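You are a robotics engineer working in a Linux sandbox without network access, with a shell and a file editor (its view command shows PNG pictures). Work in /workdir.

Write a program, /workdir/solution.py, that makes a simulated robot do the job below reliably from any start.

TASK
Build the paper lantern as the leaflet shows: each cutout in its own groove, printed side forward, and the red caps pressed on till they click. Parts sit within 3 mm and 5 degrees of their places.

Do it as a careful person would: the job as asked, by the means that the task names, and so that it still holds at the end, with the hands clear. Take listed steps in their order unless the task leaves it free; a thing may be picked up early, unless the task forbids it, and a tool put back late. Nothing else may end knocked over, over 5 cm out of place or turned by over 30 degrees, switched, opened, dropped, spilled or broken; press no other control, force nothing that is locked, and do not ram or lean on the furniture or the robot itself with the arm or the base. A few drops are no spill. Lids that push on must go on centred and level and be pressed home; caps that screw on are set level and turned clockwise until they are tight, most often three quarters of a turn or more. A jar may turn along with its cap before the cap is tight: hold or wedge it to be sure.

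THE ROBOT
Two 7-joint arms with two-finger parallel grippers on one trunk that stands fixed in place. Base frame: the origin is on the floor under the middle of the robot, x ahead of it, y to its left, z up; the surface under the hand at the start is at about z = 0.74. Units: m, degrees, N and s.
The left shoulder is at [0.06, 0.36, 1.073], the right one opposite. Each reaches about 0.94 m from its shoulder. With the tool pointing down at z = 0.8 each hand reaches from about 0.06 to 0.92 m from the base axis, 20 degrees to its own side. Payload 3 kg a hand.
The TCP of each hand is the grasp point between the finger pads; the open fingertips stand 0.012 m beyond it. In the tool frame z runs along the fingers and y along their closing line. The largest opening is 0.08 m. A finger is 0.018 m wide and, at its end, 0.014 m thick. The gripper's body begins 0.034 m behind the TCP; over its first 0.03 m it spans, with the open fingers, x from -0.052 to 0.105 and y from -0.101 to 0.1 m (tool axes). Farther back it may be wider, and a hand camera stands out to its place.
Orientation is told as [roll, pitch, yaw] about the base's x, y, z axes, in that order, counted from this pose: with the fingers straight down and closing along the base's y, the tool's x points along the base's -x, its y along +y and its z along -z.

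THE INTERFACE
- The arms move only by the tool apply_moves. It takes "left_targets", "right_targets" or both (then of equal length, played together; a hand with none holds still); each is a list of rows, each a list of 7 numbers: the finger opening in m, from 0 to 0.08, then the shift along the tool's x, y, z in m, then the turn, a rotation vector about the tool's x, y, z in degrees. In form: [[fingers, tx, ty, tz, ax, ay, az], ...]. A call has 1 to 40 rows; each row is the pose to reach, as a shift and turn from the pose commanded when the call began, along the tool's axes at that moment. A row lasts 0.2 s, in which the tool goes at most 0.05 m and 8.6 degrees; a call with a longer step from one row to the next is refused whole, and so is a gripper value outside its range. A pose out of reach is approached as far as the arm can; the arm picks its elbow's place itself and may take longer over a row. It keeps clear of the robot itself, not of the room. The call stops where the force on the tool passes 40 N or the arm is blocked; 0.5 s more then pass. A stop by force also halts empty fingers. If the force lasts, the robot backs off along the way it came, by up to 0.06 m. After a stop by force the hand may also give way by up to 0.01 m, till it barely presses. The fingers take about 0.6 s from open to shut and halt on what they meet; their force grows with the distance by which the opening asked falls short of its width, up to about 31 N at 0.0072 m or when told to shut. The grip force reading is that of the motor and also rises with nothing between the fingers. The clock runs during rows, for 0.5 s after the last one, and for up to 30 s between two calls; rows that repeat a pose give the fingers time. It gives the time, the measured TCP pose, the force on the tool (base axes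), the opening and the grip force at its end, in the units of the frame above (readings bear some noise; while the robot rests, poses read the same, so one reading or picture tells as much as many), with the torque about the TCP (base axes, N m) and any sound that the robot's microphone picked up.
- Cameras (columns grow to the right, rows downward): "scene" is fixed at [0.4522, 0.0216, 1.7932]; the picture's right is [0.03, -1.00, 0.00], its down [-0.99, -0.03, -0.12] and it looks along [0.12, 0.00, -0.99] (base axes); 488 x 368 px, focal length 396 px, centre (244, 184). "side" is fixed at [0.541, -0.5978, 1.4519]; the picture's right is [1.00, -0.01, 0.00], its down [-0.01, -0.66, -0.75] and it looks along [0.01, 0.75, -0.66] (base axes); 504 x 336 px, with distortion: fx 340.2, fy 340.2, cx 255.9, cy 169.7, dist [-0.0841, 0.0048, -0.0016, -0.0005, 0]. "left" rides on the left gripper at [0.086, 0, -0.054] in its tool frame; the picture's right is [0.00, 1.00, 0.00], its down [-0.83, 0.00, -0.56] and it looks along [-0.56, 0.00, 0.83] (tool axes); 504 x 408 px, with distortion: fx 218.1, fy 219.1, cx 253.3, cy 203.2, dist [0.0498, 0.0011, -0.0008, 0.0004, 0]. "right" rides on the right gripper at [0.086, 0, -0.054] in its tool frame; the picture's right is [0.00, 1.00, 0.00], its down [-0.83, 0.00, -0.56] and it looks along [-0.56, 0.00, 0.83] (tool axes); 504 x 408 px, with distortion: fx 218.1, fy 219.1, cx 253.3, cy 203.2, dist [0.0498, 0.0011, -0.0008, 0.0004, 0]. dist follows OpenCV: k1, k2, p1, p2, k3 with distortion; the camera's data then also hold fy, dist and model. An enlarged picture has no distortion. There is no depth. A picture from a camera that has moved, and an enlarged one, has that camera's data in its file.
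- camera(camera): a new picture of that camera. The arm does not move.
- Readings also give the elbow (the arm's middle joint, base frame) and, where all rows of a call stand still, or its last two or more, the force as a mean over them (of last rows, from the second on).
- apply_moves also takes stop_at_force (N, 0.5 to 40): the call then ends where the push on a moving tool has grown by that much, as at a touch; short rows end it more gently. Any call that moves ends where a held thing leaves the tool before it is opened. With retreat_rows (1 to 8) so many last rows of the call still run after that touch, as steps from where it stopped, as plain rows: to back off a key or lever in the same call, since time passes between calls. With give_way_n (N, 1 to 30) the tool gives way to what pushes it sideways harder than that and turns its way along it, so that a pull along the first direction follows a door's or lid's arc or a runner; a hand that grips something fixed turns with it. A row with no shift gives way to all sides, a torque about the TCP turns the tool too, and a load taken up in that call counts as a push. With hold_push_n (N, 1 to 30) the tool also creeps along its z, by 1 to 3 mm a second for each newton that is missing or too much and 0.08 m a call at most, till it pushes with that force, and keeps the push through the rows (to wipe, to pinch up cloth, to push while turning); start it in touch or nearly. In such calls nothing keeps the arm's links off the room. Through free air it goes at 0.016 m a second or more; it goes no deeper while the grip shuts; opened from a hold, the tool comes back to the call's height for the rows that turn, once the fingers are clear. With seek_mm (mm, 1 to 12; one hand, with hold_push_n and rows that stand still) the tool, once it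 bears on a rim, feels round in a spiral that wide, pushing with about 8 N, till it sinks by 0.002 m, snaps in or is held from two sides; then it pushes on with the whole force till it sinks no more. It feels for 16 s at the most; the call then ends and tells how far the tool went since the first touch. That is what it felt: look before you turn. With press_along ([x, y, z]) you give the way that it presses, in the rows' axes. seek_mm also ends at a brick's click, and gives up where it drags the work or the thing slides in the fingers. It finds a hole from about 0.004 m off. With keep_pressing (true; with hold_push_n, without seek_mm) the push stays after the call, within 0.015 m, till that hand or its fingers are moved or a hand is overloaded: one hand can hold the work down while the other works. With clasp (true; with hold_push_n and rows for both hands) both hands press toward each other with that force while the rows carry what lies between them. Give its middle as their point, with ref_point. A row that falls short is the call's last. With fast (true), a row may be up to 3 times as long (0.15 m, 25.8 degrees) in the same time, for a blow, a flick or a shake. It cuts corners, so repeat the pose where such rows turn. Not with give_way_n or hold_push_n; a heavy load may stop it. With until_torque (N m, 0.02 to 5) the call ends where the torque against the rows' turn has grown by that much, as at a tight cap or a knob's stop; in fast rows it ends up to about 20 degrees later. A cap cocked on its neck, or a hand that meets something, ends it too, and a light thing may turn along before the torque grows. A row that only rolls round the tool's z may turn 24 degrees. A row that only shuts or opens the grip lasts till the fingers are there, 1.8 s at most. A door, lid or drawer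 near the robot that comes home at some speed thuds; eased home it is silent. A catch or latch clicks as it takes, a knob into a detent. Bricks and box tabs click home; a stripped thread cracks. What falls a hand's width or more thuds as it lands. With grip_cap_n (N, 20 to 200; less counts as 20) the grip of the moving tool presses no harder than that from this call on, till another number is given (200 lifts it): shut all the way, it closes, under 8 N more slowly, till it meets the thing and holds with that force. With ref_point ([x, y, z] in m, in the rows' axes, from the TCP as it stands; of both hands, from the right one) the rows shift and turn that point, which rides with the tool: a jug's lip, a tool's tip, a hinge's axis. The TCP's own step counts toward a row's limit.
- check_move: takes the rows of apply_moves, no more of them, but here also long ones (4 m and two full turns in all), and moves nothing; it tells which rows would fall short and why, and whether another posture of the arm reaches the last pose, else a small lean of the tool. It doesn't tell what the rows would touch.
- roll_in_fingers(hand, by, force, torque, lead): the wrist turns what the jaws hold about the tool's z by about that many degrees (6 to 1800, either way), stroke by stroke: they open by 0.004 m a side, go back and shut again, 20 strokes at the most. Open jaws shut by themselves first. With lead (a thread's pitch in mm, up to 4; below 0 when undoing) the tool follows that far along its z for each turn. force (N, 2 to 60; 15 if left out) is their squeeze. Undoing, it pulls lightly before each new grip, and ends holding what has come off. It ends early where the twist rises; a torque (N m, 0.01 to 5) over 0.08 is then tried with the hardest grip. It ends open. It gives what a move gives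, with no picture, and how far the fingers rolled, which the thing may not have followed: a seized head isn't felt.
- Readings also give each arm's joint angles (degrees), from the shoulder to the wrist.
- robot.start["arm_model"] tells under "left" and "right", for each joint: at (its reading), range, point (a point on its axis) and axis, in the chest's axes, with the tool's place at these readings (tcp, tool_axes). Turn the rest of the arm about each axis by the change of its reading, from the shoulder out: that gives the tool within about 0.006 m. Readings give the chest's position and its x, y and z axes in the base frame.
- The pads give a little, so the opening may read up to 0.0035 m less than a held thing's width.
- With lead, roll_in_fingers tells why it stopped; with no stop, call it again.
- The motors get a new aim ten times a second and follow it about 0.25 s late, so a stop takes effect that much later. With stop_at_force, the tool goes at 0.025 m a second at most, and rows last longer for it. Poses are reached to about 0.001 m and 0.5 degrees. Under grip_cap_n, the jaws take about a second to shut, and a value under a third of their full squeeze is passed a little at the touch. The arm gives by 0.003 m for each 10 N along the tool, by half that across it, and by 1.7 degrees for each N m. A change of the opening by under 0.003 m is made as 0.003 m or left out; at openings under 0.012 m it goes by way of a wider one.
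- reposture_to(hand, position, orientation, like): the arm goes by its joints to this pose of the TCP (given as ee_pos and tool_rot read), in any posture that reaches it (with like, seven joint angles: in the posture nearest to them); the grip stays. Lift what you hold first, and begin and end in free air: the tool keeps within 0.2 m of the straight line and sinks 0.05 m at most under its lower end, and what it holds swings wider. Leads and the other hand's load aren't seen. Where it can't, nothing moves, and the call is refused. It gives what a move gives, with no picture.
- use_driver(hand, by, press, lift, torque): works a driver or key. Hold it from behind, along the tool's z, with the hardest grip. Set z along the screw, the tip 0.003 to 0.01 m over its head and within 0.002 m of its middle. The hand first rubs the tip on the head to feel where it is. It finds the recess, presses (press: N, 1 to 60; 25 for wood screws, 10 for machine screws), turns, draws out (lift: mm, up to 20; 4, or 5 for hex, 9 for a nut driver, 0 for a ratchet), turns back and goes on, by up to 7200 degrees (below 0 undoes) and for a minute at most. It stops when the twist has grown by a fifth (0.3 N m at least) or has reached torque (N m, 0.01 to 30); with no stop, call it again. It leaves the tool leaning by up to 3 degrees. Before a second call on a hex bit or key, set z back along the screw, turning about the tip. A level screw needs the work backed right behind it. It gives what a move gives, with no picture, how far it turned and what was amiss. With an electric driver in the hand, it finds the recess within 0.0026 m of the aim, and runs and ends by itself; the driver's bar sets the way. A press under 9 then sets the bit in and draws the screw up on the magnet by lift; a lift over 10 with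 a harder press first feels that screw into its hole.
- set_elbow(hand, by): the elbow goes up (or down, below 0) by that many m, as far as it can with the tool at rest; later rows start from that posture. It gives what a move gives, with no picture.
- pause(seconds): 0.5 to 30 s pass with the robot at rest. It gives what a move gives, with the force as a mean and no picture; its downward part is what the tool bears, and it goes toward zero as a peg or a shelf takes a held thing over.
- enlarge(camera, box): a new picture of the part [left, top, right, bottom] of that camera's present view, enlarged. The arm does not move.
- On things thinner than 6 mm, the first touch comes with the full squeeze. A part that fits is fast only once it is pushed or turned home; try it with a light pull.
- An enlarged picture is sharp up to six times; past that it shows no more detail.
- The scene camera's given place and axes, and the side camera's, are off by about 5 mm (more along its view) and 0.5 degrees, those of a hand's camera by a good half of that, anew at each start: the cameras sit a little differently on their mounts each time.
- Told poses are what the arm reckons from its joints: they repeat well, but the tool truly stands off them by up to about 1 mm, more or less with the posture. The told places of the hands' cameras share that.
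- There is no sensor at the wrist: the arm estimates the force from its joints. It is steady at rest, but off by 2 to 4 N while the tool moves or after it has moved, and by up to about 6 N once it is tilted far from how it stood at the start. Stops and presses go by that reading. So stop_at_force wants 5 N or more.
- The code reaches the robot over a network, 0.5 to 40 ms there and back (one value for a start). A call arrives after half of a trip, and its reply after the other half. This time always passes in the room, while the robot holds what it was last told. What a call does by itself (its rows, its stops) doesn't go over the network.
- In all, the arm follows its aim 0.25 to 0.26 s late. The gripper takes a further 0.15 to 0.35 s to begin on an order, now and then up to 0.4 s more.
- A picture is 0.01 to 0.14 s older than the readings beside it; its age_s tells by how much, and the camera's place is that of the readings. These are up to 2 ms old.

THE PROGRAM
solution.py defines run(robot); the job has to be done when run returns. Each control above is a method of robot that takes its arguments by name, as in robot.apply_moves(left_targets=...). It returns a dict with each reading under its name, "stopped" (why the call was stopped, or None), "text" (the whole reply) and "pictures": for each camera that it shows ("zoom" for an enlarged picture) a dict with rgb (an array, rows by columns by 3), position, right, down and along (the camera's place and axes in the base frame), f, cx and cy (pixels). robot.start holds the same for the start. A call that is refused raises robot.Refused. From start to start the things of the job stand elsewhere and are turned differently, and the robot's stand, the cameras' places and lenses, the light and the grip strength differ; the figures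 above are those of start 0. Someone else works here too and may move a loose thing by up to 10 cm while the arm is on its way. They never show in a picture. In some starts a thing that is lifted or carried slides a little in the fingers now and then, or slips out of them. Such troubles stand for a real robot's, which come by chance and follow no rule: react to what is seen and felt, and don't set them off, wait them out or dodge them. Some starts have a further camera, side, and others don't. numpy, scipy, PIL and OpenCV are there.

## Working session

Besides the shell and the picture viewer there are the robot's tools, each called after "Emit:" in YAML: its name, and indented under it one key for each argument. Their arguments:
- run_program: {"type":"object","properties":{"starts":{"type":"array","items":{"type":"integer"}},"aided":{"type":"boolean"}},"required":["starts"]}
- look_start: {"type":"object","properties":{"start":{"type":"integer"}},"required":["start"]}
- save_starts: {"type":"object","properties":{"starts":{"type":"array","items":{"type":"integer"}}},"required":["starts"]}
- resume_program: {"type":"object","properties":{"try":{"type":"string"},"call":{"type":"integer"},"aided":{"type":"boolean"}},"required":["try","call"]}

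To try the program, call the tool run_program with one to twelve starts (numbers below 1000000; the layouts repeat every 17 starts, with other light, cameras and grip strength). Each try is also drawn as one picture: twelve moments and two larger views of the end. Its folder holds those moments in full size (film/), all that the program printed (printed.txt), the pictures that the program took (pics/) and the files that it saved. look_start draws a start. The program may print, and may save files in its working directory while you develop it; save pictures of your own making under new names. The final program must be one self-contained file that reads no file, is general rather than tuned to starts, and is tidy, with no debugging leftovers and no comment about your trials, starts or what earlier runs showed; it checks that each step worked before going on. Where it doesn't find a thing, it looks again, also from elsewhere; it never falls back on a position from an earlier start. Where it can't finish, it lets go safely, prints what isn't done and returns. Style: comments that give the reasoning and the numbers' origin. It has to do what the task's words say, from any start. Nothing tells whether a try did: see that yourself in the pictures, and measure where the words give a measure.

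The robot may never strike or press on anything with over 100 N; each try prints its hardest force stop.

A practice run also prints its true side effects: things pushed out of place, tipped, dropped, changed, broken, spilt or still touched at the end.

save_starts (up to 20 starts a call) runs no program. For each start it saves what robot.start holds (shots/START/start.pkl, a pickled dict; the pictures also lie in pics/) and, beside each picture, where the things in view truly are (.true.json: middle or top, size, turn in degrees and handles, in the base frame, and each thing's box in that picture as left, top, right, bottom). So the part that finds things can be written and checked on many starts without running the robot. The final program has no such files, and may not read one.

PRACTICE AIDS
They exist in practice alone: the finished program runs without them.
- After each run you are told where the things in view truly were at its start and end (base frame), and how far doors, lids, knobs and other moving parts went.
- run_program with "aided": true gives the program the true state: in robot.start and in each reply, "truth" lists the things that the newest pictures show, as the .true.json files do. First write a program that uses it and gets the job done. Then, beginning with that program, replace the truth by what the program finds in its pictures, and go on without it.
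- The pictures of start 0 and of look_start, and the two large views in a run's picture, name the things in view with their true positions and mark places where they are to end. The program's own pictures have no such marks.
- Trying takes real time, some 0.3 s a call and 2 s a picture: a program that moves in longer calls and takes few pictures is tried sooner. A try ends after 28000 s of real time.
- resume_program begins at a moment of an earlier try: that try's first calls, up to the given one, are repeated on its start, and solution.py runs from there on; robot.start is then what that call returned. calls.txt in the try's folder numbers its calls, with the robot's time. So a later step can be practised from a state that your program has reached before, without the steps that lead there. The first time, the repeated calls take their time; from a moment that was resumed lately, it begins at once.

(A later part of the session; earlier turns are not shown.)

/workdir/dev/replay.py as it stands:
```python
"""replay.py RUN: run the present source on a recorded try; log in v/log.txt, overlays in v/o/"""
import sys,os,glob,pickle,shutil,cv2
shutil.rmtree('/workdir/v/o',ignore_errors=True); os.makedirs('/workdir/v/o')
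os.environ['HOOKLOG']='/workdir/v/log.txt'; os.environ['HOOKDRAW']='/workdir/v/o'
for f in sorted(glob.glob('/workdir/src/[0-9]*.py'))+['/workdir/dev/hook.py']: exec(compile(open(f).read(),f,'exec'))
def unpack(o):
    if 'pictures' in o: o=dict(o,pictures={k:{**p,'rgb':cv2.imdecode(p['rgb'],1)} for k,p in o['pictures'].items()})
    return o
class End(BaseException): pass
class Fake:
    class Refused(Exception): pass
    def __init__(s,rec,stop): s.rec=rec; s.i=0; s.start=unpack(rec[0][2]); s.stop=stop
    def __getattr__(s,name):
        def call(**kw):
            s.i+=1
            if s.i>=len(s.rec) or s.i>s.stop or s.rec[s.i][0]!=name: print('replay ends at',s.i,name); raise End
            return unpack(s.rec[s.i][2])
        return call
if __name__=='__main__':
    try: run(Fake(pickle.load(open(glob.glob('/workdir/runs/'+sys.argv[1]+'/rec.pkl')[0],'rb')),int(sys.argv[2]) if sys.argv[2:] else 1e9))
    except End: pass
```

```bash
cd /workdir; cat src/55_finder.py
```

```text
# ----------------------------------------------------------------------------------------------
# Finding the things
# ----------------------------------------------------------------------------------------------

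# Shares of red and green in each card's colour.
CARD_COLOURS = {"diffuser": (0.36, 0.34), "star": (0.52, 0.39), "mountain": (0.19, 0.34), "forest": (0.14, 0.46),
                "village": (0.69, 0.19), "fir": (0.24, 0.48), "gate": (0.50, 0.34)}
# Camera places (hand, x, y) that cover the arms' reach; the later ones look behind tall things.
STATIONS = (("right", 0.58, -0.33), ("left", 0.58, 0.36), ("right", 0.55, -0.05), ("left", 0.62, 0.10),
            ("right", 0.66, -0.45), ("left", 0.66, 0.45), ("right", 0.40, -0.20), ("left", 0.40, 0.25))


class Finder:
    def __init__(self, bench):
        self.bench, self.calibrated = bench, False

    def overviews(self):
        """Views from high above: from three stations first, then from one more each time."""
        views = []
        for side, x, y in STATIONS:
            hand = getattr(self.bench, side)
            self.bench.travel(hand, eye_pose(np.array([x, y, TABLE + 0.45]), 0, 17))
            views.append(hand.look())
            if len(views) >= 3:
                yield views

    def survey(self):
        """Find all the things, looking from further stations while something is missing."""
        for _ in range(3):
            try:
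                for views in self.overviews():
                    self.take_stock(views)
                    if not self.missing():
                        return
            except Trouble as trouble:
                print(f"A setback: {trouble}.")
        raise Trouble("not found: " + ", ".join(self.missing()))

    def take_stock(self, views):
        """Look for what isn't known yet. The frame comes first, since the cameras are calibrated on it."""
        bench = self.bench
        if not bench.frame:
            self.find_frame(PlanView(views))
        if not bench.frame:
            return
        if not self.calibrated:
            self.calibrate()
        plan = PlanView(views)
        if not bench.mat:
            self.find_mat(plan)
        self.find_stands(plan)
        self.find_loose(plan)

    def missing(self):
        names = [b.name for b in self.bench.parts] + [b.name for b in (self.bench.frame, self.bench.mat) if b]
        wanted = ("frame", "mat", "roof", "tealight", "tealight", "cap", "cap", *CARD_ORDER)
        return list((collections.Counter(wanted) - collections.Counter(names)).elements())

    def frame_in(self, view, T):
        """The frame as one picture has it, near this pose. The camera may be 10 mm off where it is told to sit."""
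        frame = Body(FRAME, T, name="frame")
        snap([view], frame, grid_moves(spread(16, 2), spread(16, 2), spread(8, 4), about_z=spread(3, 3)), 1.2)
        snap([view], frame, grid_moves(spread(3, 1), spread(3, 1), spread(4, 2), about_z=spread(2, 1)), 0.5)
        frame.outlines = fit([view], [frame.loosen((6, 6, 5, 1, 1, 3))], reaches=(2.5, 1.5, 0.8, 0.4))
        return frame

    def find_frame(self, plan):
        for T in plan.search(FRAME, ON_MAT, range(0, 360, 4), 3):
            view = self.bench.look_at(Body(FRAME, T, name="frame"), distance=0.32)
            frame = self.frame_in(view, T)
            if frame.support > 0.65:
                self.bench.frame, frame.colour = frame, colour_in(view, frame)
                return

    def calibrate(self):
        """Find how the cameras truly sit on the hands: so that the frame stands in one place
        from whichever side it is seen, and the fingers where they are."""
        bench, frame = self.bench, self.bench.frame
        marks = Body(finger_marks(WIDE_OPEN / 2 / MM), np.eye(4), hand=True)
        seen_at = {}
        for hand in sorted(bench.hands, key=lambda h: gap(h.T, frame.T)[0]):
            own = Body(FRAME, upright(*frame.T[:2, 3], ON_MAT, heading(frame.T)), (9, 9, 2, 0.4, 0.4, 3))
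            toward = frame.T[:3, 3] - hand.shoulder
            yaws = np.degrees(np.arctan2(toward[1], toward[0])) + np.array([0, -80, 80])
            views = [bench.look_at(frame, 25, yaw + spread(10, 10), [hand], 0.30) for yaw in yaws]
            fingers = hand.look(apply(hand.T, marks.shape.bounds))
            fingers.blockers = []
            free = [hand.mount] + [v.carrier.loosen(POSTURE) for v in views]
            for _ in range(3):    # a picture that misled in one round is set right by the better camera of the next
                outlines = [self.frame_in(view, own.T).outlines[0] for view in views]
                for outline in outlines:
                    outline.body = own
                for reach in (30, 15, 8, 4, 2):
                    solve(outlines, [own, *free], reach * MM)
                fit([*views, fingers], [own, marks], reaches=(3, 2, 1, 0.5), also_free=free)
                if own.support > 0.85 and marks.support > 0.6:
                    break
            seen_at[hand] = own.T
        # Each arm stands off its told poses by its own millimetre or so. Let them meet in the middle.
        middle = np.mean([T[:3, 3] for T in seen_at.values()], 0)
        for hand, T in seen_at.items():
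            hand.base = pose(middle - T[:3, 3])
            frame.loosen(FLAT, hand.base @ T)
        self.calibrated = True

    def find_mat(self, plan):
        bench = self.bench
        mat = Body(MAT, plan.search(MAT, TABLE, np.arange(0, 180, 1.5), 1)[0], (8, 8, 1, 0.1, 0.1, 2), name="mat")
        fit(plan.views, [mat], bench.bodies(), (6, 3, 2))
        if mat.support > 0.5:
            mat.T = upright(*mat.T[:2, 3], TABLE, heading(mat.T) + 180 * (mat.T[0, 1] < 0))    # its y points away
            # The leaflet stands 25 mm behind the mat and leans back by 20 degrees. Keep out of all that strip.
            steps = [box(-500, 500, 180 + 0.36 * z, 400, 0, z + 10, False) for z in range(0, 260, 10)]
            # The table ends at a wall, 225 mm beyond the mat's left end. 35 mm are left for the hand to turn in.
            wall = box(-700, -580, -700, 400, 0, 1000, False)
            bench.mat, bench.keep_out = mat, Body(Shape([*steps, wall]), mat.T, name="leaflet")
            bench.keep_out.colour = (170, 162, 150)    # white paper, as the hands' cameras show it

    def find_stands(self, plan):
        """The two stands. Once all seven cards are seen, each gets the name that its colour suits best."""
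        bench = self.bench
        if len(bench.stands) == 2:
            return
        loaded = {n: joined([(STANDS[n], np.eye(4))] + [(CARD, T) for T in slot_places(n)]) for n in STANDS}
        tried = [s.T for s in bench.stands]
        for T in plan.search(loaded[3], ON_MAT, range(0, 180, 3), 40):
            if len(bench.stands) == 2 or len(tried) == 5:
                break
            if any(gap(T, other)[0] < 0.12 for other in tried) or not self.is_free(T):
                continue
            tried.append(T)
            T = T @ upright(0, 0, 0, 180 * (T[0, 1] < 0))    # its y away from the robot
            slant = (38, 32, 44)[len(plan.views) % 3]    # a second try puts another ground behind the cards
            view = bench.look_at(Body(loaded[4], T, name="stand"), slant, [heading(T) + 90])
            for count in (4, 3):    # three slots would fit a part of four
                if self.read_stand(view, Body(loaded[count], T), count):
                    break
        cards = [p for p in bench.parts if p.kind is CARDS]
        if len(cards) == len(CARD_ORDER):
            unlike = np.array([[shares(c.colour) - CARD_COLOURS[n] for n in CARD_ORDER] for c in cards])
            for i, j in zip(*linear_sum_assignment(np.sum(unlike ** 2, 2))):
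                cards[i].name = CARD_ORDER[j]
        elif len(bench.stands) == 2:    # one of them was misread: read both again
            bench.stands, bench.parts = [], [p for p in bench.parts if p not in cards]

    def read_stand(self, view, whole, count):
        """Fit a stand and its cards, and note each card's colour and printed side."""
        bench = self.bench
        for _ in range(2):
            snap([view], whole, grid_moves(spread(8, 2), spread(64, 2), about_z=spread(1.5, 1.5)), 1.2, bench.bodies())
        stand = Body(STANDS[count], whole.T, FLAT, name="stand")
        cards = [Part(CARDS, whole.T @ T, "card") for T in slot_places(count)]
        for card in cards:
            snap([view], card, grid_moves(about_x=spread(4, 0.4)), 0.5, [stand, *cards])
            card.loosen((3, 1.5, 1, 3, 0.3, 1)).stand = stand
        fit([view], [stand, *cards], bench.bodies(), (3, 2, 1, 0.5))
        # Blur merges the two edges of a card's top, which leaves 60 % of its outline. Chance gives up to 50 %.
        if min(b.support for b in [stand, *cards]) < 0.54:
            return False
        x, z = np.meshgrid(np.arange(-70, 70, 0.3), np.arange(CARD_HEIGHT - 7.5, CARD_HEIGHT - 1.5, 0.3))
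        for card in cards:
            bar = sample(view.smooth, view.project(apply(card.T, np.dstack([x, 0 * x - 1, z]) * MM))[0])
            card.colour, light = np.median(bar, (0, 1)), bar.mean(2)
            # The print's snow stands out of the top bar by 14 % or more, the grain of a blank face by 3 %.
            card.blank = np.percentile(light - ndimage.median_filter(light, 15), 99.5) < 0.06 * light.mean()
        # The diffuser is blank on both sides. It counts as facing like the others.
        for card in cards:
            if np.linalg.norm(shares(card.colour) - CARD_COLOURS["diffuser"]) < 0.07:
                card.blank = np.mean([other.blank for other in cards if other is not card]) > 0.5
        for card, slot in zip(cards, slot_places(count)):
            card.slot = slot @ upright(0, 0, 0, 180 * card.blank)
            card.loosen(CARDS.slack, stand.T @ card.slot)
        stand.colour = colour_in(view, stand, cards)
        bench.stands.append(stand)
        bench.parts += cards
        return True

    def search(self, part, seats):
        """Find a part that was dropped or moved, however it lies: near its last place, then further off.
        Till then it keeps its last pose, so that the hands stay as high as it can stand."""
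        bench, others, likely = self.bench, self.bench.bodies(part), [part.rested_at, *seats]
        spot = np.r_[part.middle[:2], ON_MAT + 0.05]
        place = Body(Shape([box(-120, 120, -120, 120, -50, 30)]), pose(spot), name=part.name)
        far = 0.3 if part.kind in (CARDS, ROOFS) else 0.7    # round things roll
        rounds = ((views, far) for views in itertools.islice(self.overviews(), 0, None, 2))
        for views, reach in itertools.chain([(bench.look_around(part, place, 0.38), 0.17)], rounds):
            for T, colour in self.leads(views, part, spot, reach, likely) if views else ():
                twin = Body(part.shape, T, name=part.name)
                close = bench.look_around(part, twin, 0.3)
                if close and self.pin_down(close, part, twin, colour, others, likely):
                    part.loosen(part.kind.slack, bench.lifted(twin)).stand = None
                    if part.kind is CARDS:
                        bench.note_slot(part)
                    return
            if reach == far and part.kind is not CARDS and self.find_upright(views, part):
                return
        raise DeadEnd(f"the {part.name} can't be found")

    def leads(self, views, part, spot, reach, likely):
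        """Poses that are worth a close look, each with the colour to look for: where it was taken from if its
        edges show there, since it may just have dropped back; then what its colour suggests, if that has a support."""
        bench, others = self.bench, self.bench.bodies(part)
        twin = Body(part.shape, part.rested_at, (4, 4, 4, 5, 5, 5), name=part.name)
        fit(views, [twin], [b for b in others if b.shape is not CARD], (7, 4, 2, 1))
        if twin.support > 0.75 and twin.seen >= 100:    # a shorter outline may fit the mat's grid by chance
            yield twin.T, part.colour
        room = bench.room(part, bench.keep_out)
        # The gate's colour was taken upright. Lying flat in the light, it looks like the frame's top.
        for colour in [part.colour] + [bench.frame.colour] * (part.name == "gate"):
            for T in hunt(views, part, others, spot, reach, likely, colour):
                points = apply(T, part.shape.skin)
                x, _, z = points.mean(0)
                if np.min(points[:, 2] - room.heights(points)) < 0.04 and x > 0.2 and z > TABLE - 0.01:
                    yield T, colour

    def pin_down(self, views, part, twin, colour, others, likely=()):
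        """Bring the twin to the part's pose in close views, by its colour and then by its edges. Where some
        of it lies in shadow, its colour leads further astray. False if it isn't there."""
        lead, fits = twin.T, []
        twin.T = hunt(views, part, others, twin.middle, 0.06, [lead, *likely], colour)[0]
        for _ in range(2):    # the second time from the best of the first
            for T in [*part.look_alikes(twin.T), lead]:
                for slack, reaches in ((4, (4, 2, 1, 0.6)), (15, (12, 8, 8, 4, 4, 2, 1, 0.6))):
                    fits.append(Body(part.shape, T, (slack,) * 3 + (3 * slack,) * 3, name=part.name))
                    fit(views, fits[-1:], [b for b in others if b.shape is not CARD], reaches)
            best = max(fits, key=self.credit)
            twin.T = part.like_last(best.T)
            if part.kind is not ROOFS and not 0.45 < best.support < 0.75:
                break
        return best.support > 0.6 and best.seen >= 40

    def credit(self, body):
        """How much speaks for a fitted pose. Nothing lies deep in the floor. A cap shows much the same
        outline however it is turned, and more of it from beneath, but it mostly stands or lies level."""
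        surplus = body.support - 0.55 - 0.04 * max(0, self.bench.sunk(body) / MM - 2)
        if body.shape is not CAP:
            return body.seen * surplus
        tilt = angle_between(body.T[:3, 2], UP)
        return np.sqrt(body.seen) * (surplus - 0.08 * (min(tilt, abs(tilt - 90)) > 10))

    def follow(self, body):
        """Find the frame or a stand, with what sits in it, near where it was."""
        bench, was = self.bench, body.T
        whole = joined([(b.shape, inverse(was) @ b.T) for b in [body, *bench.riders(body)]])
        for views in self.overviews():
            places = PlanView(views).search(whole, ON_MAT, heading(was) + spread(60, 3), 30)
            for T in [T for T in places if gap(T, was)[0] < 0.16][:3]:
                bench.put(body, T)
                view = bench.look_at(Body(whole, T, name=body.name), 30, distance=0.32, through=body)
                twin = Body(whole, T)
                moves = grid_moves(spread(14, 2), spread(14, 2), about_z=spread(3, 1.5))
                snap([view], twin, moves, 1.2, bench.bodies(body, *bench.riders(body)))
                bench.put(body, twin.T)
                if bench.refit([view], body, 3, FLAT):
                    return
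            bench.put(body, was)
        raise DeadEnd(f"the {body.name} can't be found")

    def is_free(self, T):
        """Whether no known thing, bar the mat, stands at this place."""
        return self.bench.room().margin(np.array([[*T[:2, 3], ON_MAT + 3 * MM]]), False) > 0

    def red_spots(self, plan):
        """Places of red spots of a cap's size, the reddest first."""
        spots = []
        for view in plan.views:
            image, covered = plan.redrawn(view, ON_MAT + 8 * MM)
            r, g, b = np.moveaxis(image, -1, 0)
            redness = (r - 2 * g + b) / (r + 10) * (r > b) * covered    # 0.7 for a cap, about 0 for wood
            stats, centres = cv2.connectedComponentsWithStats((redness > 0.3).astype(np.uint8))[2:]
            for area, centre in zip(stats[1:, cv2.CC_STAT_AREA] * (plan.CELL / MM) ** 2, centres[1:, ::-1]):
                top = np.r_[plan.CORNER + centre * plan.CELL, ON_MAT + 8 * MM]
                if 60 < area < 700 and view.visible(top[None], self.bench.bodies(self.bench.mat))[0]:
                    spots.append((abs(area - 330), upright(*top)))
        return [T for _, T in sorted(spots, key=lambda spot: spot[0])]

    def standing(self, plan, kind, name):
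        """Roofs, tealights or caps that stand upright where nothing is known. Each has to bear a close look."""
        if kind is CAPS:
            places = self.red_spots(plan)
        elif kind is ROOFS:
            places = plan.search(ROOF, ON_MAT - 3 * MM, range(0, 180, 4), 12)
        else:
            places = plan.search(Shape(lines=circle(0, 0, 20, 18.5)), ON_MAT - 3 * MM, [0], 12)
        tried = []
        for T in places:
            if len(tried) < 4 and self.is_free(T) and all(gap(T, other)[0] > 0.015 for other in tried):
                tried.append(T)
                part = Part(kind, upright(*T[:2, 3], self.bench.floor_under(T[:3, 3]), heading(T)), name)
                with contextlib.suppress(OutOfView):
                    if self.examine(part):
                        yield part

    def find_loose(self, plan):
        for kind, name in ((ROOFS, "roof"), (TEALIGHTS, "tealight"), (CAPS, "cap")):
            for part in itertools.islice(self.standing(plan, kind, name), self.missing().count(name)):
                self.bench.parts.append(part)

    def find_upright(self, views, part):
        """Look for a lost roof, tealight or cap as at the start, in case its colour doesn't set it off."""
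        self.bench.parts.remove(part)
        try:
            twin = next(self.standing(PlanView(views), part.kind, part.name), None)
        finally:
            self.bench.parts.append(part)
        if twin:
            part.loosen(part.kind.slack, twin.T)
        return bool(twin)

    def examine(self, part):
        """Look closely at a loose part from two sides. It may lie aslant on the mat's edge."""
        bench = self.bench
        slack = {ROOFS: (4, 4, 4, 4, 4, 2), TEALIGHTS: (4, 4, 4, 15, 15, 0.01), CAPS: (4, 4, 4, 3, 3, 0.01)}[part.kind]
        first = bench.look_at(part, 20, distance=0.24)
        others = bench.bodies(bench.mat)    # the mat would hide an end that is guessed too low
        if part.kind is ROOFS:
            snap([first], part, grid_moves(spread(10, 2), spread(10, 2), about_z=spread(3, 1)), 2.5, others)
        # Tilted toward the camera, a tealight's model may fit its bright top alone: so that is tried second.
        if part.kind is not TEALIGHTS or not bench.refit([first], part, 10, slack, 0.9):
            if part.kind is not CAPS:
                tilts = spread(4, 2) if part.kind is ROOFS else spread(24, 8)
                moves = grid_moves(spread(10, 2), spread(10, 2), spread(4, 4), about_x=tilts, about_y=tilts)
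                snap([first], part, moves, 1.5, others)
            if not bench.refit([first], part, 10, slack):
                return False
        yaw = heading(first.carrier.T @ pose(rotation=FINGERS_DOWN))
        second = bench.look_at(part, 25, [yaw + a for a in (-120, -90, -60, 60, 90, 120)], distance=0.24)
        fit([first, second], [part.loosen(slack)], others, (5, 4))
        found = bench.refit([first, second], part, 0, slack)
        part.colour = colour_in(first, part)
        part.loosen(part.kind.slack, bench.lifted(part))
        return found
```

```bash
cd /workdir; cat src/58_planner.py
```

```text
# ----------------------------------------------------------------------------------------------
# Choosing the hand and the grip
# ----------------------------------------------------------------------------------------------

# grasp: the tool's pose in the part's axes; width: mm between the pads; odd: the part has to be taken anew.
Plan = collections.namedtuple("Plan", "part hand grasp width odd")
CROWDING = {0: np.inf, 2: 8.0, 4: 4.0, 8: 1.0, 14: 0.0}    # cost of each margin (mm)
APPROACH = (0, 0.02, 0.04)    # the hand comes along its fingers; 40 mm back, they are clear of the part
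MEETING = np.array([0.45, 0.0, 1.1])    # where the hands meet: midway between the arms, well above all


def opening_for(part, width):
    """How far the fingers open (m) to take a part where it is so wide (mm). A card's window or a tight spot
    leaves less room than usual."""
    return (width + (part.kind.room if width == part.kind.width else 12 if part.kind is CARDS else 6)) * MM


def letting_go(kind, held):
    """How far above its seat a part is let go. The fingers don't fit between the cards, so a
    card slides the last bit of its groove, from where the fingertips are 1.5 mm above them."""
    if kind is not CARDS:
        return 0.0
    tips = apply(inverse(held), np.array([[-9, 0, FINGERTIP], [9, 0, FINGERTIP]]) * MM)
    return (CARD_HEIGHT + 1.5) * MM - tips[:, 2].min()


def cheapest(hand, options, room, backs=(0,), limit=np.inf, sequel=None):
    """Of (cost, tool's pose, opening, choice), the best (cost, choice) under the limit, with strain and crowding
    added, and what `sequel(choice, limit)` says the next step would cost."""
    least, best = limit, None
    for cost, T, opening, choice in sorted(options, key=lambda option: option[0]):
        if cost >= least:
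            break
        cost += hand.strain(T)
        if cost < least:
            cost += max(CROWDING[room.clearance(hand, backed(T, back), opening)] for back in backs)
        if cost < least and sequel:
            cost += sequel(choice, least - cost)
        if cost < least:
            least, best = cost, choice
    return (np.inf, None) if best is None else (least, best)


class Planner:
    def __init__(self, bench):
        self.bench = bench

    def best_seat(self, hand, kind, held, seats, room, limit=np.inf):
        options = []
        for seat in seats:
            T = self.bench.frame.T @ seat @ inverse(held)
            cost = hand.strain(shifted(T, UP * (kind.entry + 14) * MM))
            options.append((cost, shifted(T, UP * letting_go(kind, held)), (kind.width + 9) * MM, seat))
        return cheapest(hand, options, room, limit=limit)

    def plan(self, parts, seats):
        """The easiest way to take one of these parts: so that it can go straight to a seat, else at all."""
        plan = self.direct(parts, seats) or self.odd(parts, seats)
        if not plan:
            raise DeadEnd(f"neither hand can get hold of the {parts[0].name}", parts[0])
        return plan

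    def direct(self, parts, seats):
        least, best = np.inf, None
        for part in parts:
            kind, room, opening = part.kind, self.bench.room(part), opening_for(part, part.kind.width)
            for (grip, cost), hand in itertools.product(sorted(kind.grips, key=lambda g: g[1]), self.bench.hands):
                cost += gap(hand.T, part.T)[0]
                options = [(c, part.T @ turned @ grip, opening, turned @ grip) for turned, c in part.turns()]
                taking, grasp = cheapest(hand, options, room, APPROACH, least - cost)
                if grasp is not None:
                    setting, seat = self.best_seat(hand, kind, inverse(grip), seats, room, least - cost - taking)
                    if seat is not None:
                        least, best = cost + taking + setting, Plan(part, hand, grasp, kind.width, False)
        return best

    def odd(self, parts, seats):
        least, best = np.inf, None
        for part, hand in itertools.product(parts, self.bench.hands):
            # The fingers point down or level, and steeply if they can.
            options = [(cost + 3 * (1 + T[2, 2]), T, opening_for(part, width), Plan(part, hand, G, width, True))
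                       for G, cost, width in part.odd_grips() if (T := part.T @ G)[2, 2] < 0.1]
            taker = self.bench.other(hand)
            final = part.needs_hand_over(UP @ part.T[:3, :3]) and self.final_grips(taker, part.kind, seats)
            sequel = final and (lambda plan, limit: self.meeting(hand, inverse(plan.grasp), final, 15, limit)[0])
            cost, plan = cheapest(hand, options, self.bench.room(part), APPROACH, least, sequel)
            if plan:
                least, best = cost, plan
        return best

    def final_grips(self, hand, kind, seats):
        """(Cost, grip) of the grips with which a hand can set a part in, best first."""
        room = self.bench.room()
        grips = [(cost + self.best_seat(hand, kind, inverse(G), seats, room)[0], G) for G, cost in kind.grips]
        return sorted(grips, key=lambda grip: grip[0])

    def meeting(self, giver, held, grips, margin, limit=np.inf):
        """How the other hand can take a part out of this one with one of these grips, keeping so many mm off:
        the cost, the giver's pose and the grip."""
        taker, best = self.bench.other(giver), (limit, None, None)
        for cost, grip in grips:
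            beside = held @ grip    # the taker in the giver's axes
            if cost >= best[0] or not 50 < angle_between(beside[:3, 2], UP) < 170:
                continue
            skin = apply(beside, hand_skin(11)[::4])
            apart = min(gripper_shape(16).outside(skin).min(), HAND_REST.outside(skin).min()) / MM
            if apart < margin:
                continue
            # The two tools make a V, each coming from its own side. It may lean toward the robot and be turned.
            middle, across = unit(UP + beside[:3, 2]), unit(UP - beside[:3, 2])
            axes = np.column_stack([middle, across, np.cross(middle, across)])
            for lean, spin in itertools.product((0, 30, 60), (0, -25, 25, -50, 50)):
                R = turn((0, 90 - lean, 0)) @ turn((spin + 90 + 90 * giver.sign, 0, 0)) @ axes.T
                T = pose(MEETING - R @ beside[:3, 3] / 2, R)
                total = cost + 0.2 * max(0, 30 - apart) + (lean + abs(spin)) / 40
                for hand, V in [(giver, T), (taker, T @ beside), *((taker, V) for V in viewpoints(T, held, grip))]:
                    total += hand.strain(V) / 2 if total < best[0] else 0
                if total < best[0]:
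                    best = (total, T, grip)
        return best

    def standing_place(self, hand):
        """The tool's pose that sets its part down on a free spot, as nearly upright as it can; or None."""
        bench, part, room = self.bench, hand.held, self.bench.room()
        radius = np.linalg.norm(part.shape.bounds[0, :2]) + 0.04    # room for open fingers all round
        disc = np.array([(x, y, 0) for x in spread(1, 0.1) for y in spread(1, 0.1) if np.hypot(x, y) <= 1])
        # On the mat or just in front of it: other people's things stand further out.
        mat = apply(bench.mat.T, MAT.bounds)
        spots = [np.array([x, y, 0]) for x in np.arange(mat[:, 0].min() - 0.1, 0.72, 0.02)
                 for y in np.arange(mat[:, 1].min() + 0.04, mat[:, 1].max() - 0.04, 0.02)]
        spots = [p + UP * room.heights(p[None]) for p in spots if np.ptp(room.heights(p + radius * disc)) == 0]

        def awkwardness(spot):
            """Best in front of the hand, and with nothing high within the 115 mm that a turning hand sweeps."""
            hemmed_in = room.heights(spot + 0.115 * disc).max() > ON_MAT + 0.04
            return np.linalg.norm(spot - (0.52, 0.2 * hand.sign, spot[2])) + 0.2 * hemmed_in

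        spots = sorted((p for p in spots if p[2] < ON_MAT + MM), key=awkwardness)
        ways = [(25, hand.T[:3, :3])]    # as it lay
        if abs(part.T[1, 2]) < 0.1:    # held across its axis, it can be turned upright about the closing line
            ways += [(0.3 * abs(tilt), turn(tilt * part.T[1, :3]) @ part.T[:3, :3].T) for tilt in spread(60, 10)]
        options = []
        for (cost, R), yaw in itertools.product(ways, range(0, 360, 20)):
            R = turn((0, 0, yaw)) @ R
            points = apply(pose(rotation=R) @ part.T, part.shape.skin)
            options += [(cost + i / 5, T := pose(spot - (*points.mean(0)[:2], points[:, 2].min()), R),
                         hand.held_width + 14 * MM, T) for i, spot in enumerate(spots[:30:3])]
        return cheapest(hand, options, room, APPROACH)[1]

    def way_out(self, hand):
        """The direction in which to draw a card that lay anyhow: it may be wedged, or hooked on a pin."""
        room, normal = self.bench.room(), (hand.T @ hand.held.T)[:3, 1]
        points = apply(hand.T, np.vstack([apply(hand.held.T, hand.held.patches()[0]), hand_skin(1)[::8]]))
        ways = [UP, unit(UP - 0.95 * normal * normal[2]), unit(UP + normal * np.sign(normal[2]))]
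        return min(ways, key=lambda way: sum(np.sum((p := points + d * way)[:, 2] < room.heights(p) - 2 * MM)
                                             for d in np.arange(0.005, 0.06, 0.005)))


def viewpoints(T, held, grip):
    """From where the taker looks at what the giver (at T) holds: aslant from the side away from it, then straight."""
    grasp = T @ held @ grip
    away = np.sign(grasp[:3, 1] @ T[:3, 2]) or 1
    return [backed(grasp @ pose(rotation=turn((35 * away, 0, 0))), 0.17), backed(grasp, 0.1)]
```

```bash
cd /workdir; cat src/60_builder.py
```

```text
# ----------------------------------------------------------------------------------------------
# Building
# ----------------------------------------------------------------------------------------------

ALIGNED = 0.6    # degrees. Any turn of the tool misses by about 0.3, so a smaller error is only made up for by a shift


def in_frame(x, y, z, yaws):
    return [upright(x * MM, y * MM, z * MM, yaw) for yaw in yaws]


def between_pads(part, held):
    """The pads turn a part square to them and bring it to the middle."""
    axis = held[:3, 1] if part.kind is CARDS else held[:3, 2]
    squared = (0, np.sign(axis[1]), 0) if part.kind is CARDS else axis * (1, 0, 1)
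    held = pose(rotation=swing(axis, unit(squared))) @ held
    return shifted(held, (0, -held[1, 3], 0))


class Builder:
    def __init__(self, robot):
        self.bench = Bench(robot)
        self.finder, self.planner = Finder(self.bench), Planner(self.bench)

    # -- Taking a part

    def take(self, plan):
        """Look at the part from above and again from just over it, since it may have been moved; then lift it.
        One that needs an odd grip may not show from there, but has just been searched for."""
        bench, part, hand = self.bench, plan.part, plan.hand
        corners = apply(part.T, part.shape.bounds)
        astray = part.kind is CARDS and not part.stand    # edge-on it would tell less than the search has
        bench.rise(hand)
        hand.opening = opening_for(part, plan.width)
        bench.travel(hand, shifted(backed(part.T @ plan.grasp, APPROACH[-1]), UP * 0.05))
        views = [] if astray else [hand.look(corners)]
        for body in filter(None, (part.stand, part)):
            if views and not bench.refit(views, body, 6) and not plan.odd:
                raise Trouble(f"the {body.name} isn't where it was", body)
        if not hand.approach(backed(part.T @ plan.grasp, APPROACH[-1])):
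            raise Trouble(f"something is in the way above the {part.name}", part)
        if views:
            views.append(hand.look(corners))
            if not (bench.refit(views[-1:], part, enough=0.55) and bench.refit(views, part) or plan.odd):
                raise Trouble(f"the {part.name} isn't where it was", part.stand or part)
            part.T = bench.lifted(part)
        self.close_on(plan)
        part.rested_at = hand.T @ part.T
        if astray:
            hand.move(shifted(hand.T, 0.06 * self.planner.way_out(hand)), step=0.005, give_way_n=TOUCH)
        bench.rise(hand)

    def close_on(self, plan):
        """Go the last bit along the fingers and shut them on the part."""
        part, hand, grasp = plan.part, plan.hand, plan.part.T @ plan.grasp
        hand.move(backed(grasp, 0.025))
        if part.kind is CARDS and plan.width != CARDS.width:
            # Across a bar: till it lies on the middle of the pads, or the fingertips touch what it lies on.
            free = hand.move(backed(grasp, -7 * MM), step=0.002, stop_at_force=5)
        else:
            free = hand.approach(grasp)
        if not free:    # fingertips that bear on something would jam as they shut
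            hand.move(backed(hand.T, 0.4 * MM), rest=1)
        # A touch in the last 4 mm is the floor's, or the force reading's drift; one on the part comes sooner.
        x, y, z = (inverse(grasp) @ hand.T)[:3, 3] / MM
        arrived = np.hypot(x, y) < 2.5 and z > -4
        if arrived:
            hand.set_opening(0.0)
        # The pads give by up to 3.5 mm, and may turn a round part to its usual width. On nothing they read under 1 mm.
        least = (plan.width if part.kind is CARDS else min(plan.width, part.kind.width)) - 4
        if not arrived or not least < hand.width / MM < plan.width + 2.5:
            hand.set_opening(opening_for(part, plan.width))
            hand.move(backed(grasp, APPROACH[-1]), step=0.01)
            raise Trouble(f"the fingers {'missed' if arrived else 'met something at'} the {part.name}", part)
        held = inverse(hand.reading()) @ part.T
        part.loosen(part.kind.slack, between_pads(part, held) if plan.width == part.kind.width else held)
        part.hand, part.stand, part.seat, part.shown, part.odd_grip = hand, None, None, False, plan.odd
        hand.held, hand.held_width = part, hand.width

    # -- Taking it anew, if it can't be set in as it is held

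    def set_down(self, hand, T=None):
        """Set the held part down with the tool at this pose, else where it was taken from."""
        part = hand.held
        T = part.rested_at @ inverse(part.T) if T is None else T
        self.bench.travel(hand, T)
        hand.move(shifted(T, UP * 0.02), stop_at_force=TOUCH)
        hand.move(shifted(T, UP * -3 * MM), step=0.005, stop_at_force=TOUCH)
        hand.forget_load()
        hand.set_opening(hand.held_width + 13 * MM)
        hand.move(backed(hand.T, APPROACH[-1]), step=0.01)
        return part

    def hand_over(self, giver, seats):
        """Pass the held part to the other hand, which takes it as it is to be set in."""
        bench, part, taker = self.bench, giver.held, self.bench.other(giver)
        for _ in range(3):
            _, T, grip = self.planner.meeting(giver, part.T, self.planner.final_grips(taker, part.kind, seats), 8)
            if T is None:
                raise DeadEnd(f"the {taker.side} hand can't take the {part.name} over")
            bench.travel(giver, T)
            expected, bounds = giver.T @ part.T, part.shape.bounds
            corners, views = apply(expected, 1.4 * bounds - 0.4 * bounds.mean(0)), []
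            taker.opening = WIDE_OPEN
            for viewpoint in viewpoints(giver.T, part.T, grip):
                bench.travel(taker, viewpoint, alone=False)
                views.append(taker.look(corners))
            views.append(giver.look(corners))
            views[-1].blockers = []
            twin = Body(part.shape, expected, name=part.name)
            part.T = expected
            seen = self.finder.pin_down(views, part, twin, part.colour, giver.bodies() + bench.bodies())
            part.T = inverse(giver.reading()) @ (twin.T if seen else expected)
            distance, angle = gap(twin.T @ grip, expected @ grip)
            if seen and distance < 0.025 and angle < 15:
                break
            self.step_back(taker)
        else:
            raise Trouble(f"the {part.name} can't be made out in the fingers")
        taker.opening = opening_for(part, part.kind.width)
        held, part.T = part.T, twin.T
        try:
            taker.move(backed(twin.T @ grip, APPROACH[-1]), rest=2)
            self.close_on(Plan(part, taker, grip, part.kind.width, False))
        except Trouble as trouble:
            part.T = held
            self.step_back(taker)
            raise Trouble(str(trouble))
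        giver.held = None
        giver.set_opening(giver.held_width + 12 * MM)
        self.step_back(giver)
        return taker

    def step_back(self, hand):
        """Out from the meeting of the hands, and so far to the side that it can swing freely."""
        clear = backed(hand.T, 0.07)
        hand.move(clear, shifted(clear, (0, 0.12 * hand.sign, 0)), step=0.02)
        self.bench.park(hand)

    # -- Watching the part in the fingers. It can only slide between the pads: along x, along z and about y

    def measure_load(self, hand, view):
        """Measure the held part, starting from its pose at the grasp (`prior`). The depth of a small thing shows
        poorly, so the simplest account that fits is taken: it has stayed, slid straight down, or turned as well."""
        part = hand.held
        view.blockers.remove(part)
        twin = Body(joined([(part.shape, part.prior)]), np.eye(4), hand=hand, name=part.name)
        snap([view], twin, grid_moves(z=np.arange(-3, 18, 0.3)), 0.4)
        slid = abs(twin.T[2, 3]) > 1.2 * MM
        twin.loosen((0.7, 0.4, 0.4, 0.5, 1, 0.5), twin.T if slid else np.eye(4))
        fit([view], [twin], reaches=(1.2, 0.8, 0.4))
        if twin.support < 0.75:
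            slides = grid_moves(spread(6, 1.5), z=spread(12, 1.5), about_y=spread(24, 2))
            # With only its end left between the pads, it can rock and spin too.
            rocks = grid_moves(z=spread(6, 1.5), about_x=spread(8, 1), about_z=spread(6, 1.5))
            fine = grid_moves(spread(1, 0.5), z=spread(1.5, 0.5), about_y=spread(3, 1))
            for moves, blur in ((slides, 0.9), (rocks, 0.9), (slides, 0.9), (fine, 0.3)):
                snap([view], twin, moves, blur)
            fit([view], [twin.loosen((2, 0.7, 2, 2, 4, 2))], reaches=(4, 2.5, 1.5, 1, 0.6, 0.4))
        if twin.support < 0.6:
            part.odd_grip = True
            raise Trouble(f"the {part.name} can't be made out in the fingers")
        part.T = twin.T @ part.prior

    def card_in_place(self, hand, view):
        """The hand's camera sees its card edge-on: all that tells is where the near end's two corners are."""
        card = hand.held
        view.blockers.remove(card)
        x = np.sign((inverse(card.T) @ MOUNT)[0, 3]) * CARD_HALF
        lines = [((x, y - 0.2, z), (x, y + 0.2, z)) for y in (-0.4, 0, 0.4) for z in (0, CARD_HEIGHT)]
        corners = Body(Shape(lines=lines), card.prior, (0.6, 0.01, 0.6, 0.01, 0.2, 0.01), hand, "corners")
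        # Black out all of another hue than the card's end, so that edges behind it don't pass for its corners.
        own = sample(view.smooth, view.project(apply(view.place(corners), [(x * MM, 0, CARD_HEIGHT / 2 * MM)]))[0])
        unlike = np.linalg.norm((tint(view.smooth) - tint(own))[..., :2], axis=2, keepdims=True)
        view.smooth *= np.clip(2 - unlike / 3, 0, 1)
        fit([view], [corners], reaches=(1.5, 0.8))
        card.T = corners.T
        return corners.support > 0.8

    def show_card(self, hand):
        """Hold the card before the other hand's camera, which sees its face and so how it has slid."""
        bench, card = self.bench, hand.held
        other = bench.other(hand)
        other.opening = WIDE_OPEN
        bench.travel(hand, pose((0.42, 0.06 * hand.sign, 1.08), FINGERS_DOWN))
        bench.travel(other, eye_pose(np.array([0.42, 0.30 * other.sign, 1.17]), -90 * other.sign, -20), alone=False)
        twin = Body(joined([(CARD, card.T)]), hand.reading(), name=card.name)
        view = other.look(apply(twin.T, twin.shape.bounds), margin=25)
        holder = hand.bodies()
        # It may have slid by all of the 22 mm that the fingers overlap it, and swung about them.
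        snap([view], twin, grid_moves(spread(12, 3), z=np.arange(-6, 33, 3), about_y=spread(27, 3)), 2.2, holder)
        for step in (1.5, 0.5):
            near = spread(3 * step, step)
            snap([view], twin, grid_moves(near, z=near, about_y=near), 0.8 * step, holder)
        fit([view], [twin.loosen((3, 0.7, 3, 0.2, 2, 0.2))], holder, (2, 1, 0.6))
        if twin.support < 0.6:
            raise Trouble(f"the {card.name} can't be made out in the fingers")
        # One arm's told pose may be 2 mm off in the other's camera, so the card is measured from the finger on it.
        tool = Body(finger_back(other.sign), hand.reading(), (2, 0.01, 2, 0.01, 0.01, 0.01), name="finger")
        fit([view], [tool], reaches=(2, 1.2, 0.6))
        card.loosen(card.slack, between_pads(card, inverse(tool.T) @ twin.T @ card.T))

    # -- Setting it in

    def sight(self, hand, seat, reach=0.0):
        """Measure the frame and the held part in the same pictures, so that the camera's errors cancel."""
        part, frame = hand.held, self.bench.frame
        load = apply(hand.T @ part.T, part.shape.bounds)
        views = [hand.look(np.vstack([load, apply(frame.T, FRAME.bounds)]))]
        if part.kind is CARDS:
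            end = np.sign((inverse(part.T) @ MOUNT)[0, 3])
            near = np.array([[end * CARD_HALF, 0, 0], [end * CARD_HALF, 0, CARD_HEIGHT]]) * MM
            views.append(hand.look(apply(hand.T @ part.T, near), 25))
        else:
            views.append(hand.look(np.vstack([load, apply(frame.T @ seat, part.shape.bounds)]), 25))
        self.locate_frame(views, reach)
        if part.kind is not CARDS:
            self.measure_load(hand, views[-1])
        elif not self.card_in_place(hand, views[-1]) and not part.shown:
            before = part.prior
            self.show_card(hand)
            # If it hasn't slid, its corners just don't show against what lies behind them.
            distance, angle = gap(before, part.prior)
            if distance < 1.2 * MM and angle < 0.6:
                part.loosen(part.slack, before).shown = True
            return False
        return True

    def locate_frame(self, views, reach):
        bench = self.bench
        if not bench.refit(views, bench.frame, reach, FLAT, 0.55):
            raise Trouble("the frame isn't where it was", bench.frame)

    def above(self, hand, seat, height, aside=0.0):
        """The tool's pose that holds its part so many mm over the seat, and aside along the cards."""
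        place, held = self.bench.frame.T @ pose((aside * MM, 0, height * MM)) @ seat, hand.held.T
        if gap(hand.T @ held, place)[1] > ALIGNED:
            return place @ inverse(held)
        return shifted(hand.T, place[:3, 3] - (hand.T @ held)[:3, 3])

    def aim(self, hand, seats):
        """Bring the held part to 6 mm over the place where it enters the frame, and say which seat that is."""
        bench, part = self.bench, hand.held
        seat, far, height = None, True, part.kind.entry + 6
        askew = ALIGNED if part.kind in (CARDS, ROOFS) else 2    # a small part's tilt shows only to a degree or so
        for _ in range(10):
            if far:
                seat = self.planner.best_seat(hand, part.kind, part.T, seats, bench.room())[1]
                if seat is None:
                    part.odd_grip = True
                    raise Trouble(f"the {hand.side} hand can't bring the {part.name} to its place")
                bench.travel(hand, self.above(hand, seat, height))
            elif not hand.approach(self.above(hand, seat, height)):
                raise Trouble(f"something is in the way above the {part.name}'s place")
            far = not self.sight(hand, seat, 6 * far)
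            distance, angle = gap(hand.T, self.above(hand, seat, height))
            if not far and distance < 1.5 * MM and angle < askew:
                return seat
        raise Trouble(f"the {part.name} can't be lined up")

    def set_in(self, hand, seats):
        """Lower the held part onto its seat and let go."""
        bench, part, kind = self.bench, hand.held, hand.held.kind
        seat = self.aim(hand, seats)
        end = letting_go(kind, part.T) / MM
        # A card has 0.9 mm to spare at each end. If it keeps catching, later attempts aim beside the middle.
        aside = (0, 0, 0, 0.7, -0.7, 1.4, -1.4)[part.catches % 7]
        hand.move(self.above(hand, seat, kind.entry + 5, aside), rest=1)
        # All but the cards go on till they touch down. A cap rubs on its pin, so it may push harder.
        hand.clicks = 0
        hand.move(self.above(hand, seat, end - 3 * (kind is not CARDS), aside), step=0.005,
                  stop_at_force=2 * TOUCH if kind is CAPS else TOUCH)
        short = (inverse(bench.frame.T @ seat) @ hand.reading() @ part.T)[2, 3] / MM - end
        if short > (5 if kind is CAPS else 2.5):
            part.catches += 1
            part.shown = False    # the knock may have turned it in the fingers
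            hand.move(shifted(hand.T, UP * (kind.entry + 6 - end - short) * MM), step=0.01)
            raise Trouble(f"the {part.name} caught {short:.0f} mm short of its seat")
        if kind is CAPS and not hand.clicks:
            hand.move(hand.T, rest=8, hold_push_n=25)
        hand.forget_load()
        part.seat, part.T, part.clicked = seat, bench.frame.T @ seat, hand.clicks > 0
        hand.set_opening(max(kind.width + 9, 14) * MM)
        return part

    # -- Checking, and pressing home what isn't

    def seated(self, part, seat):
        """Look whether a part that was let go sits in this seat: aslant across the cards, so that its height shows."""
        bench, frame = self.bench, self.bench.frame
        twin = Body(part.shape, frame.T @ seat, name=part.name)
        close = bench.look_at(twin, 25, heading(frame.T) + np.array([60, 90, 120, 240, 270, 300]), None, 0.25, part)
        hand = next(h for h in bench.hands if h.mount is close.mount)
        self.locate_frame([close, hand.look(apply(frame.T, FRAME.bounds))], 3)
        last, place = part.T, frame.T @ seat
        found = bench.refit([close], part.loosen(part.kind.slack, place), 0, enough=0.72)    # empty, up to 0.57
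        found = found and gap(part.T, place)[0] < 3 * MM and angle_between(part.T[:3, 2], place[:3, 2]) < 4
        part.T = place if found else last
        return found

    def press(self, part, force):
        """Push on the top of a part in the frame with shut fingertips."""
        bench = self.bench
        top = bench.frame.T @ part.seat @ pose((0, 0, part.shape.bounds[:, 2].max() + FINGERTIP * MM))
        poses = [top @ tool_at(0, 0, spin, 0) for spin in range(0, 360, 30)]
        _, hand, T = min(((h.strain(T) + gap(h.T, T)[0], h, T) for h in bench.hands for T in poses), key=lambda o: o[0])
        bench.rise(hand)
        hand.opening, hand.clicks = 0.0, 0
        bench.travel(hand, shifted(T, UP * 0.03))
        hand.move(shifted(T, UP * -2 * MM), step=0.005, stop_at_force=TOUCH)
        hand.move(hand.T, rest=10, hold_push_n=force)
        part.clicked |= hand.clicks > 0
        part.presses += 1
        hand.move(shifted(hand.T, UP * 0.04))

    def confirm(self, part):
        """Make sure of a part that has been set in. If it isn't there after all, it counts as lost."""
        if part.kind is CAPS and not part.clicked:
            self.press(part, 30)
        if not self.seated(part, part.seat):
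            if part.kind is not TEALIGHTS:    # whose top is its flame
                self.press(part, 10)
            if not self.seated(part, part.seat):
                raise Trouble(f"the {part.name} doesn't sit in its place", part)
        if part.kind is CAPS and not part.clicked:
            if part.presses < 4:
                raise Trouble("the cap didn't click")
            print("A cap sits on its pin, but no click was heard under repeated firm pushes: it may not be fast.")

    # -- The leaflet's steps

    def find_again(self, body, seats):
        """Look for a thing that was dropped or moved. A part may even have fallen into its place."""
        if not isinstance(body, Part):
            return self.finder.follow(body)
        frame, body.seat = self.bench.frame, None
        under = min(seats, key=lambda seat: gap(frame.T @ seat, body.T))
        if np.linalg.norm((frame.T @ under - body.T)[:2, 3]) < 0.03 and self.seated(body, under):
            body.seat = under
            return
        self.finder.search(body, [frame.T @ seat for seat in seats[::9]])
        for seat in seats:
            off = inverse(frame.T @ seat) @ body.T
            x, y, z = off[:3, 3] / MM
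            if np.hypot(x, y) < 3 and z < body.kind.entry / 2 and np.linalg.norm(rotvec(off)) < 7:
                body.seat = seat

    def bring(self, name, seats):
        """Go on with whatever it takes next to get a part of this name into one of the seats."""
        bench = self.bench
        hand = next((h for h in bench.hands if h.held), None)
        if not hand:
            plan = self.planner.plan([p for p in bench.parts if p.name == name and p.seat is None], seats)
            self.take(plan)
            hand = plan.hand
        if hand.held.odd_grip and hand.held.needs_hand_over(-hand.held.T[2, :3]):
            hand = self.hand_over(hand, seats)
        elif hand.held.odd_grip:
            part = self.set_down(hand, self.planner.standing_place(hand))
            raise Trouble(f"the {name} had to be set down to be taken anew", part)
        return self.set_in(hand, seats)

    def install(self, name, seats):
        """Bring one part of this name to one of those seats that are free. After a trouble, go on from what is left."""
        taken = [p.seat for p in self.bench.parts if p.name == name and p.seat is not None]
        seats = [s for s in seats if all(gap(s, other)[0] > 0.01 for other in taken)]
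        part, lost, dead_ends = None, None, 0
        self.bench.left.balked, self.bench.right.balked = [], []
        for _ in range(14):
            try:
                if lost:
                    self.find_again(lost, seats)
                    part, lost = lost if isinstance(lost, Part) else part, None
                if not part or part.seat is None:
                    part = self.bring(name, seats)
                return self.confirm(part)
            except Trouble as trouble:
                print(f"A setback: {trouble}.")
                lost = trouble.lost or lost
                dead_ends += isinstance(trouble, DeadEnd)
                if dead_ends == 3:
                    break
        raise Trouble(f"the {name} couldn't be built in")

    def build(self):
        """All the steps in the leaflet's order. However that ends, the hands then let go and get clear."""
        around = range(0, 360, 10)
        rings = [T for s in (-1, 1) for T in in_frame(s * RING_X, RING_Y, FLOOR, around)]
        pins = [T for s in (-1, 1) for T in in_frame(s * PIN_X, 0, WALL_TOP + ROOF_PLATE, around)]
        grooves = [(name, in_frame(0, (3 - i) * GROOVE_PITCH, FLOOR, [0])) for i, name in enumerate(CARD_ORDER)]
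        walls = in_frame(0, 0, WALL_TOP, (0, 180))
        steps = [("tealight", rings)] * 2 + grooves + [("roof", walls)] + [("cap", pins)] * 2
        try:
            self.finder.survey()
            while steps:
                self.install(*steps[0])
                del steps[0]
            print("The lantern is built.")
        except Trouble as trouble:
            print(f"Stopping, since {trouble}. Not in place: {', '.join(name for name, _ in steps)}.")
        for hand in sorted(self.bench.hands, key=lambda h: not h.held):
            try:
                if hand.held:
                    self.set_down(hand)
                self.bench.park(hand)
            except Trouble as trouble:
                print(f"The {hand.side} hand isn't clear, since {trouble}.")


def run(robot):
    Builder(robot).build()
```

```bash
cd /workdir; timeout 570 python dev/replay.py 046_start178 353 > /tmp/replay.out 2>&1; tail -5 /tmp/replay.out; tail -30 v/log.txt | cut -c1-220; ls v/o | tail -5
```

```text
A setback: the tealight slipped out of the fingers.
A setback: the tealight had to be set down to be taken anew.
A setback: the roof isn't where it was.
A setback: the roof can't be made out in the fingers.
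replay ends at 354 apply_moves
    self.install(*steps[0])
    ~~~~~~~~~~~~^^^^^^^^^^^
  File "/workdir/src/60_builder.py", line 375, in install
    part = self.bring(name, seats)
  File "/workdir/src/60_builder.py", line 359, in bring
    part = self.set_down(hand, self.planner.standing_place(hand))
  File "/workdir/dev/hook.py", line 50, in g
    t = _tm.process_time(); r = f(self, *a, **k)
                                ~^^^^^^^^^^^^^^^
  File "/workdir/src/60_builder.py", line 86, in set_down
    self.bench.travel(hand, T)
    ~~~~~~~~~~~~~~~~~^^^^^^^^^
  File "/workdir/src/50_bench.py", line 65, in travel
    if not hand.move(*way, rest=2) and hand.reply["stopped"]:
           ~~~~~~~~~^^^^^^^^^^^^^^
  File "/workdir/src/40_arm.py", line 181, in move
    arrived = self.play(self.line(self.T, poses[i])[:-1] + poses[i:i + size], **options)
  File "/workdir/dev/hook.py", line 80, in _pl
    r = _play(self, poses, **o)
  File "/workdir/src/40_arm.py", line 135, in play
    self.reply = self.robot.apply_moves(**{self.side + "_targets": rows}, **options)
                 ~~~~~~~~~~~~~~~~~~~~~~^^^^^^^^^^^^^^^^^^^^^^^^^^^^^^^^^^^^^^^^^^^^^
  File "/workdir/dev/hook.py", line 16, in call
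    o = getattr(s.r, name)(**kw); _ST['n'] += 1; _ST['t'] = o.get('time_s', _ST['t'])
  File "/workdir/dev/replay.py", line 16, in call
    if s.i>=len(s.rec) or s.i>s.stop or s.rec[s.i][0]!=name: print('replay ends at',s.i,name); raise End
                                                                                               ^^^^^^^^^
End

353 649.9 end cpu 166
339.jpg
344.jpg
346.jpg
352.jpg
353.jpg
```

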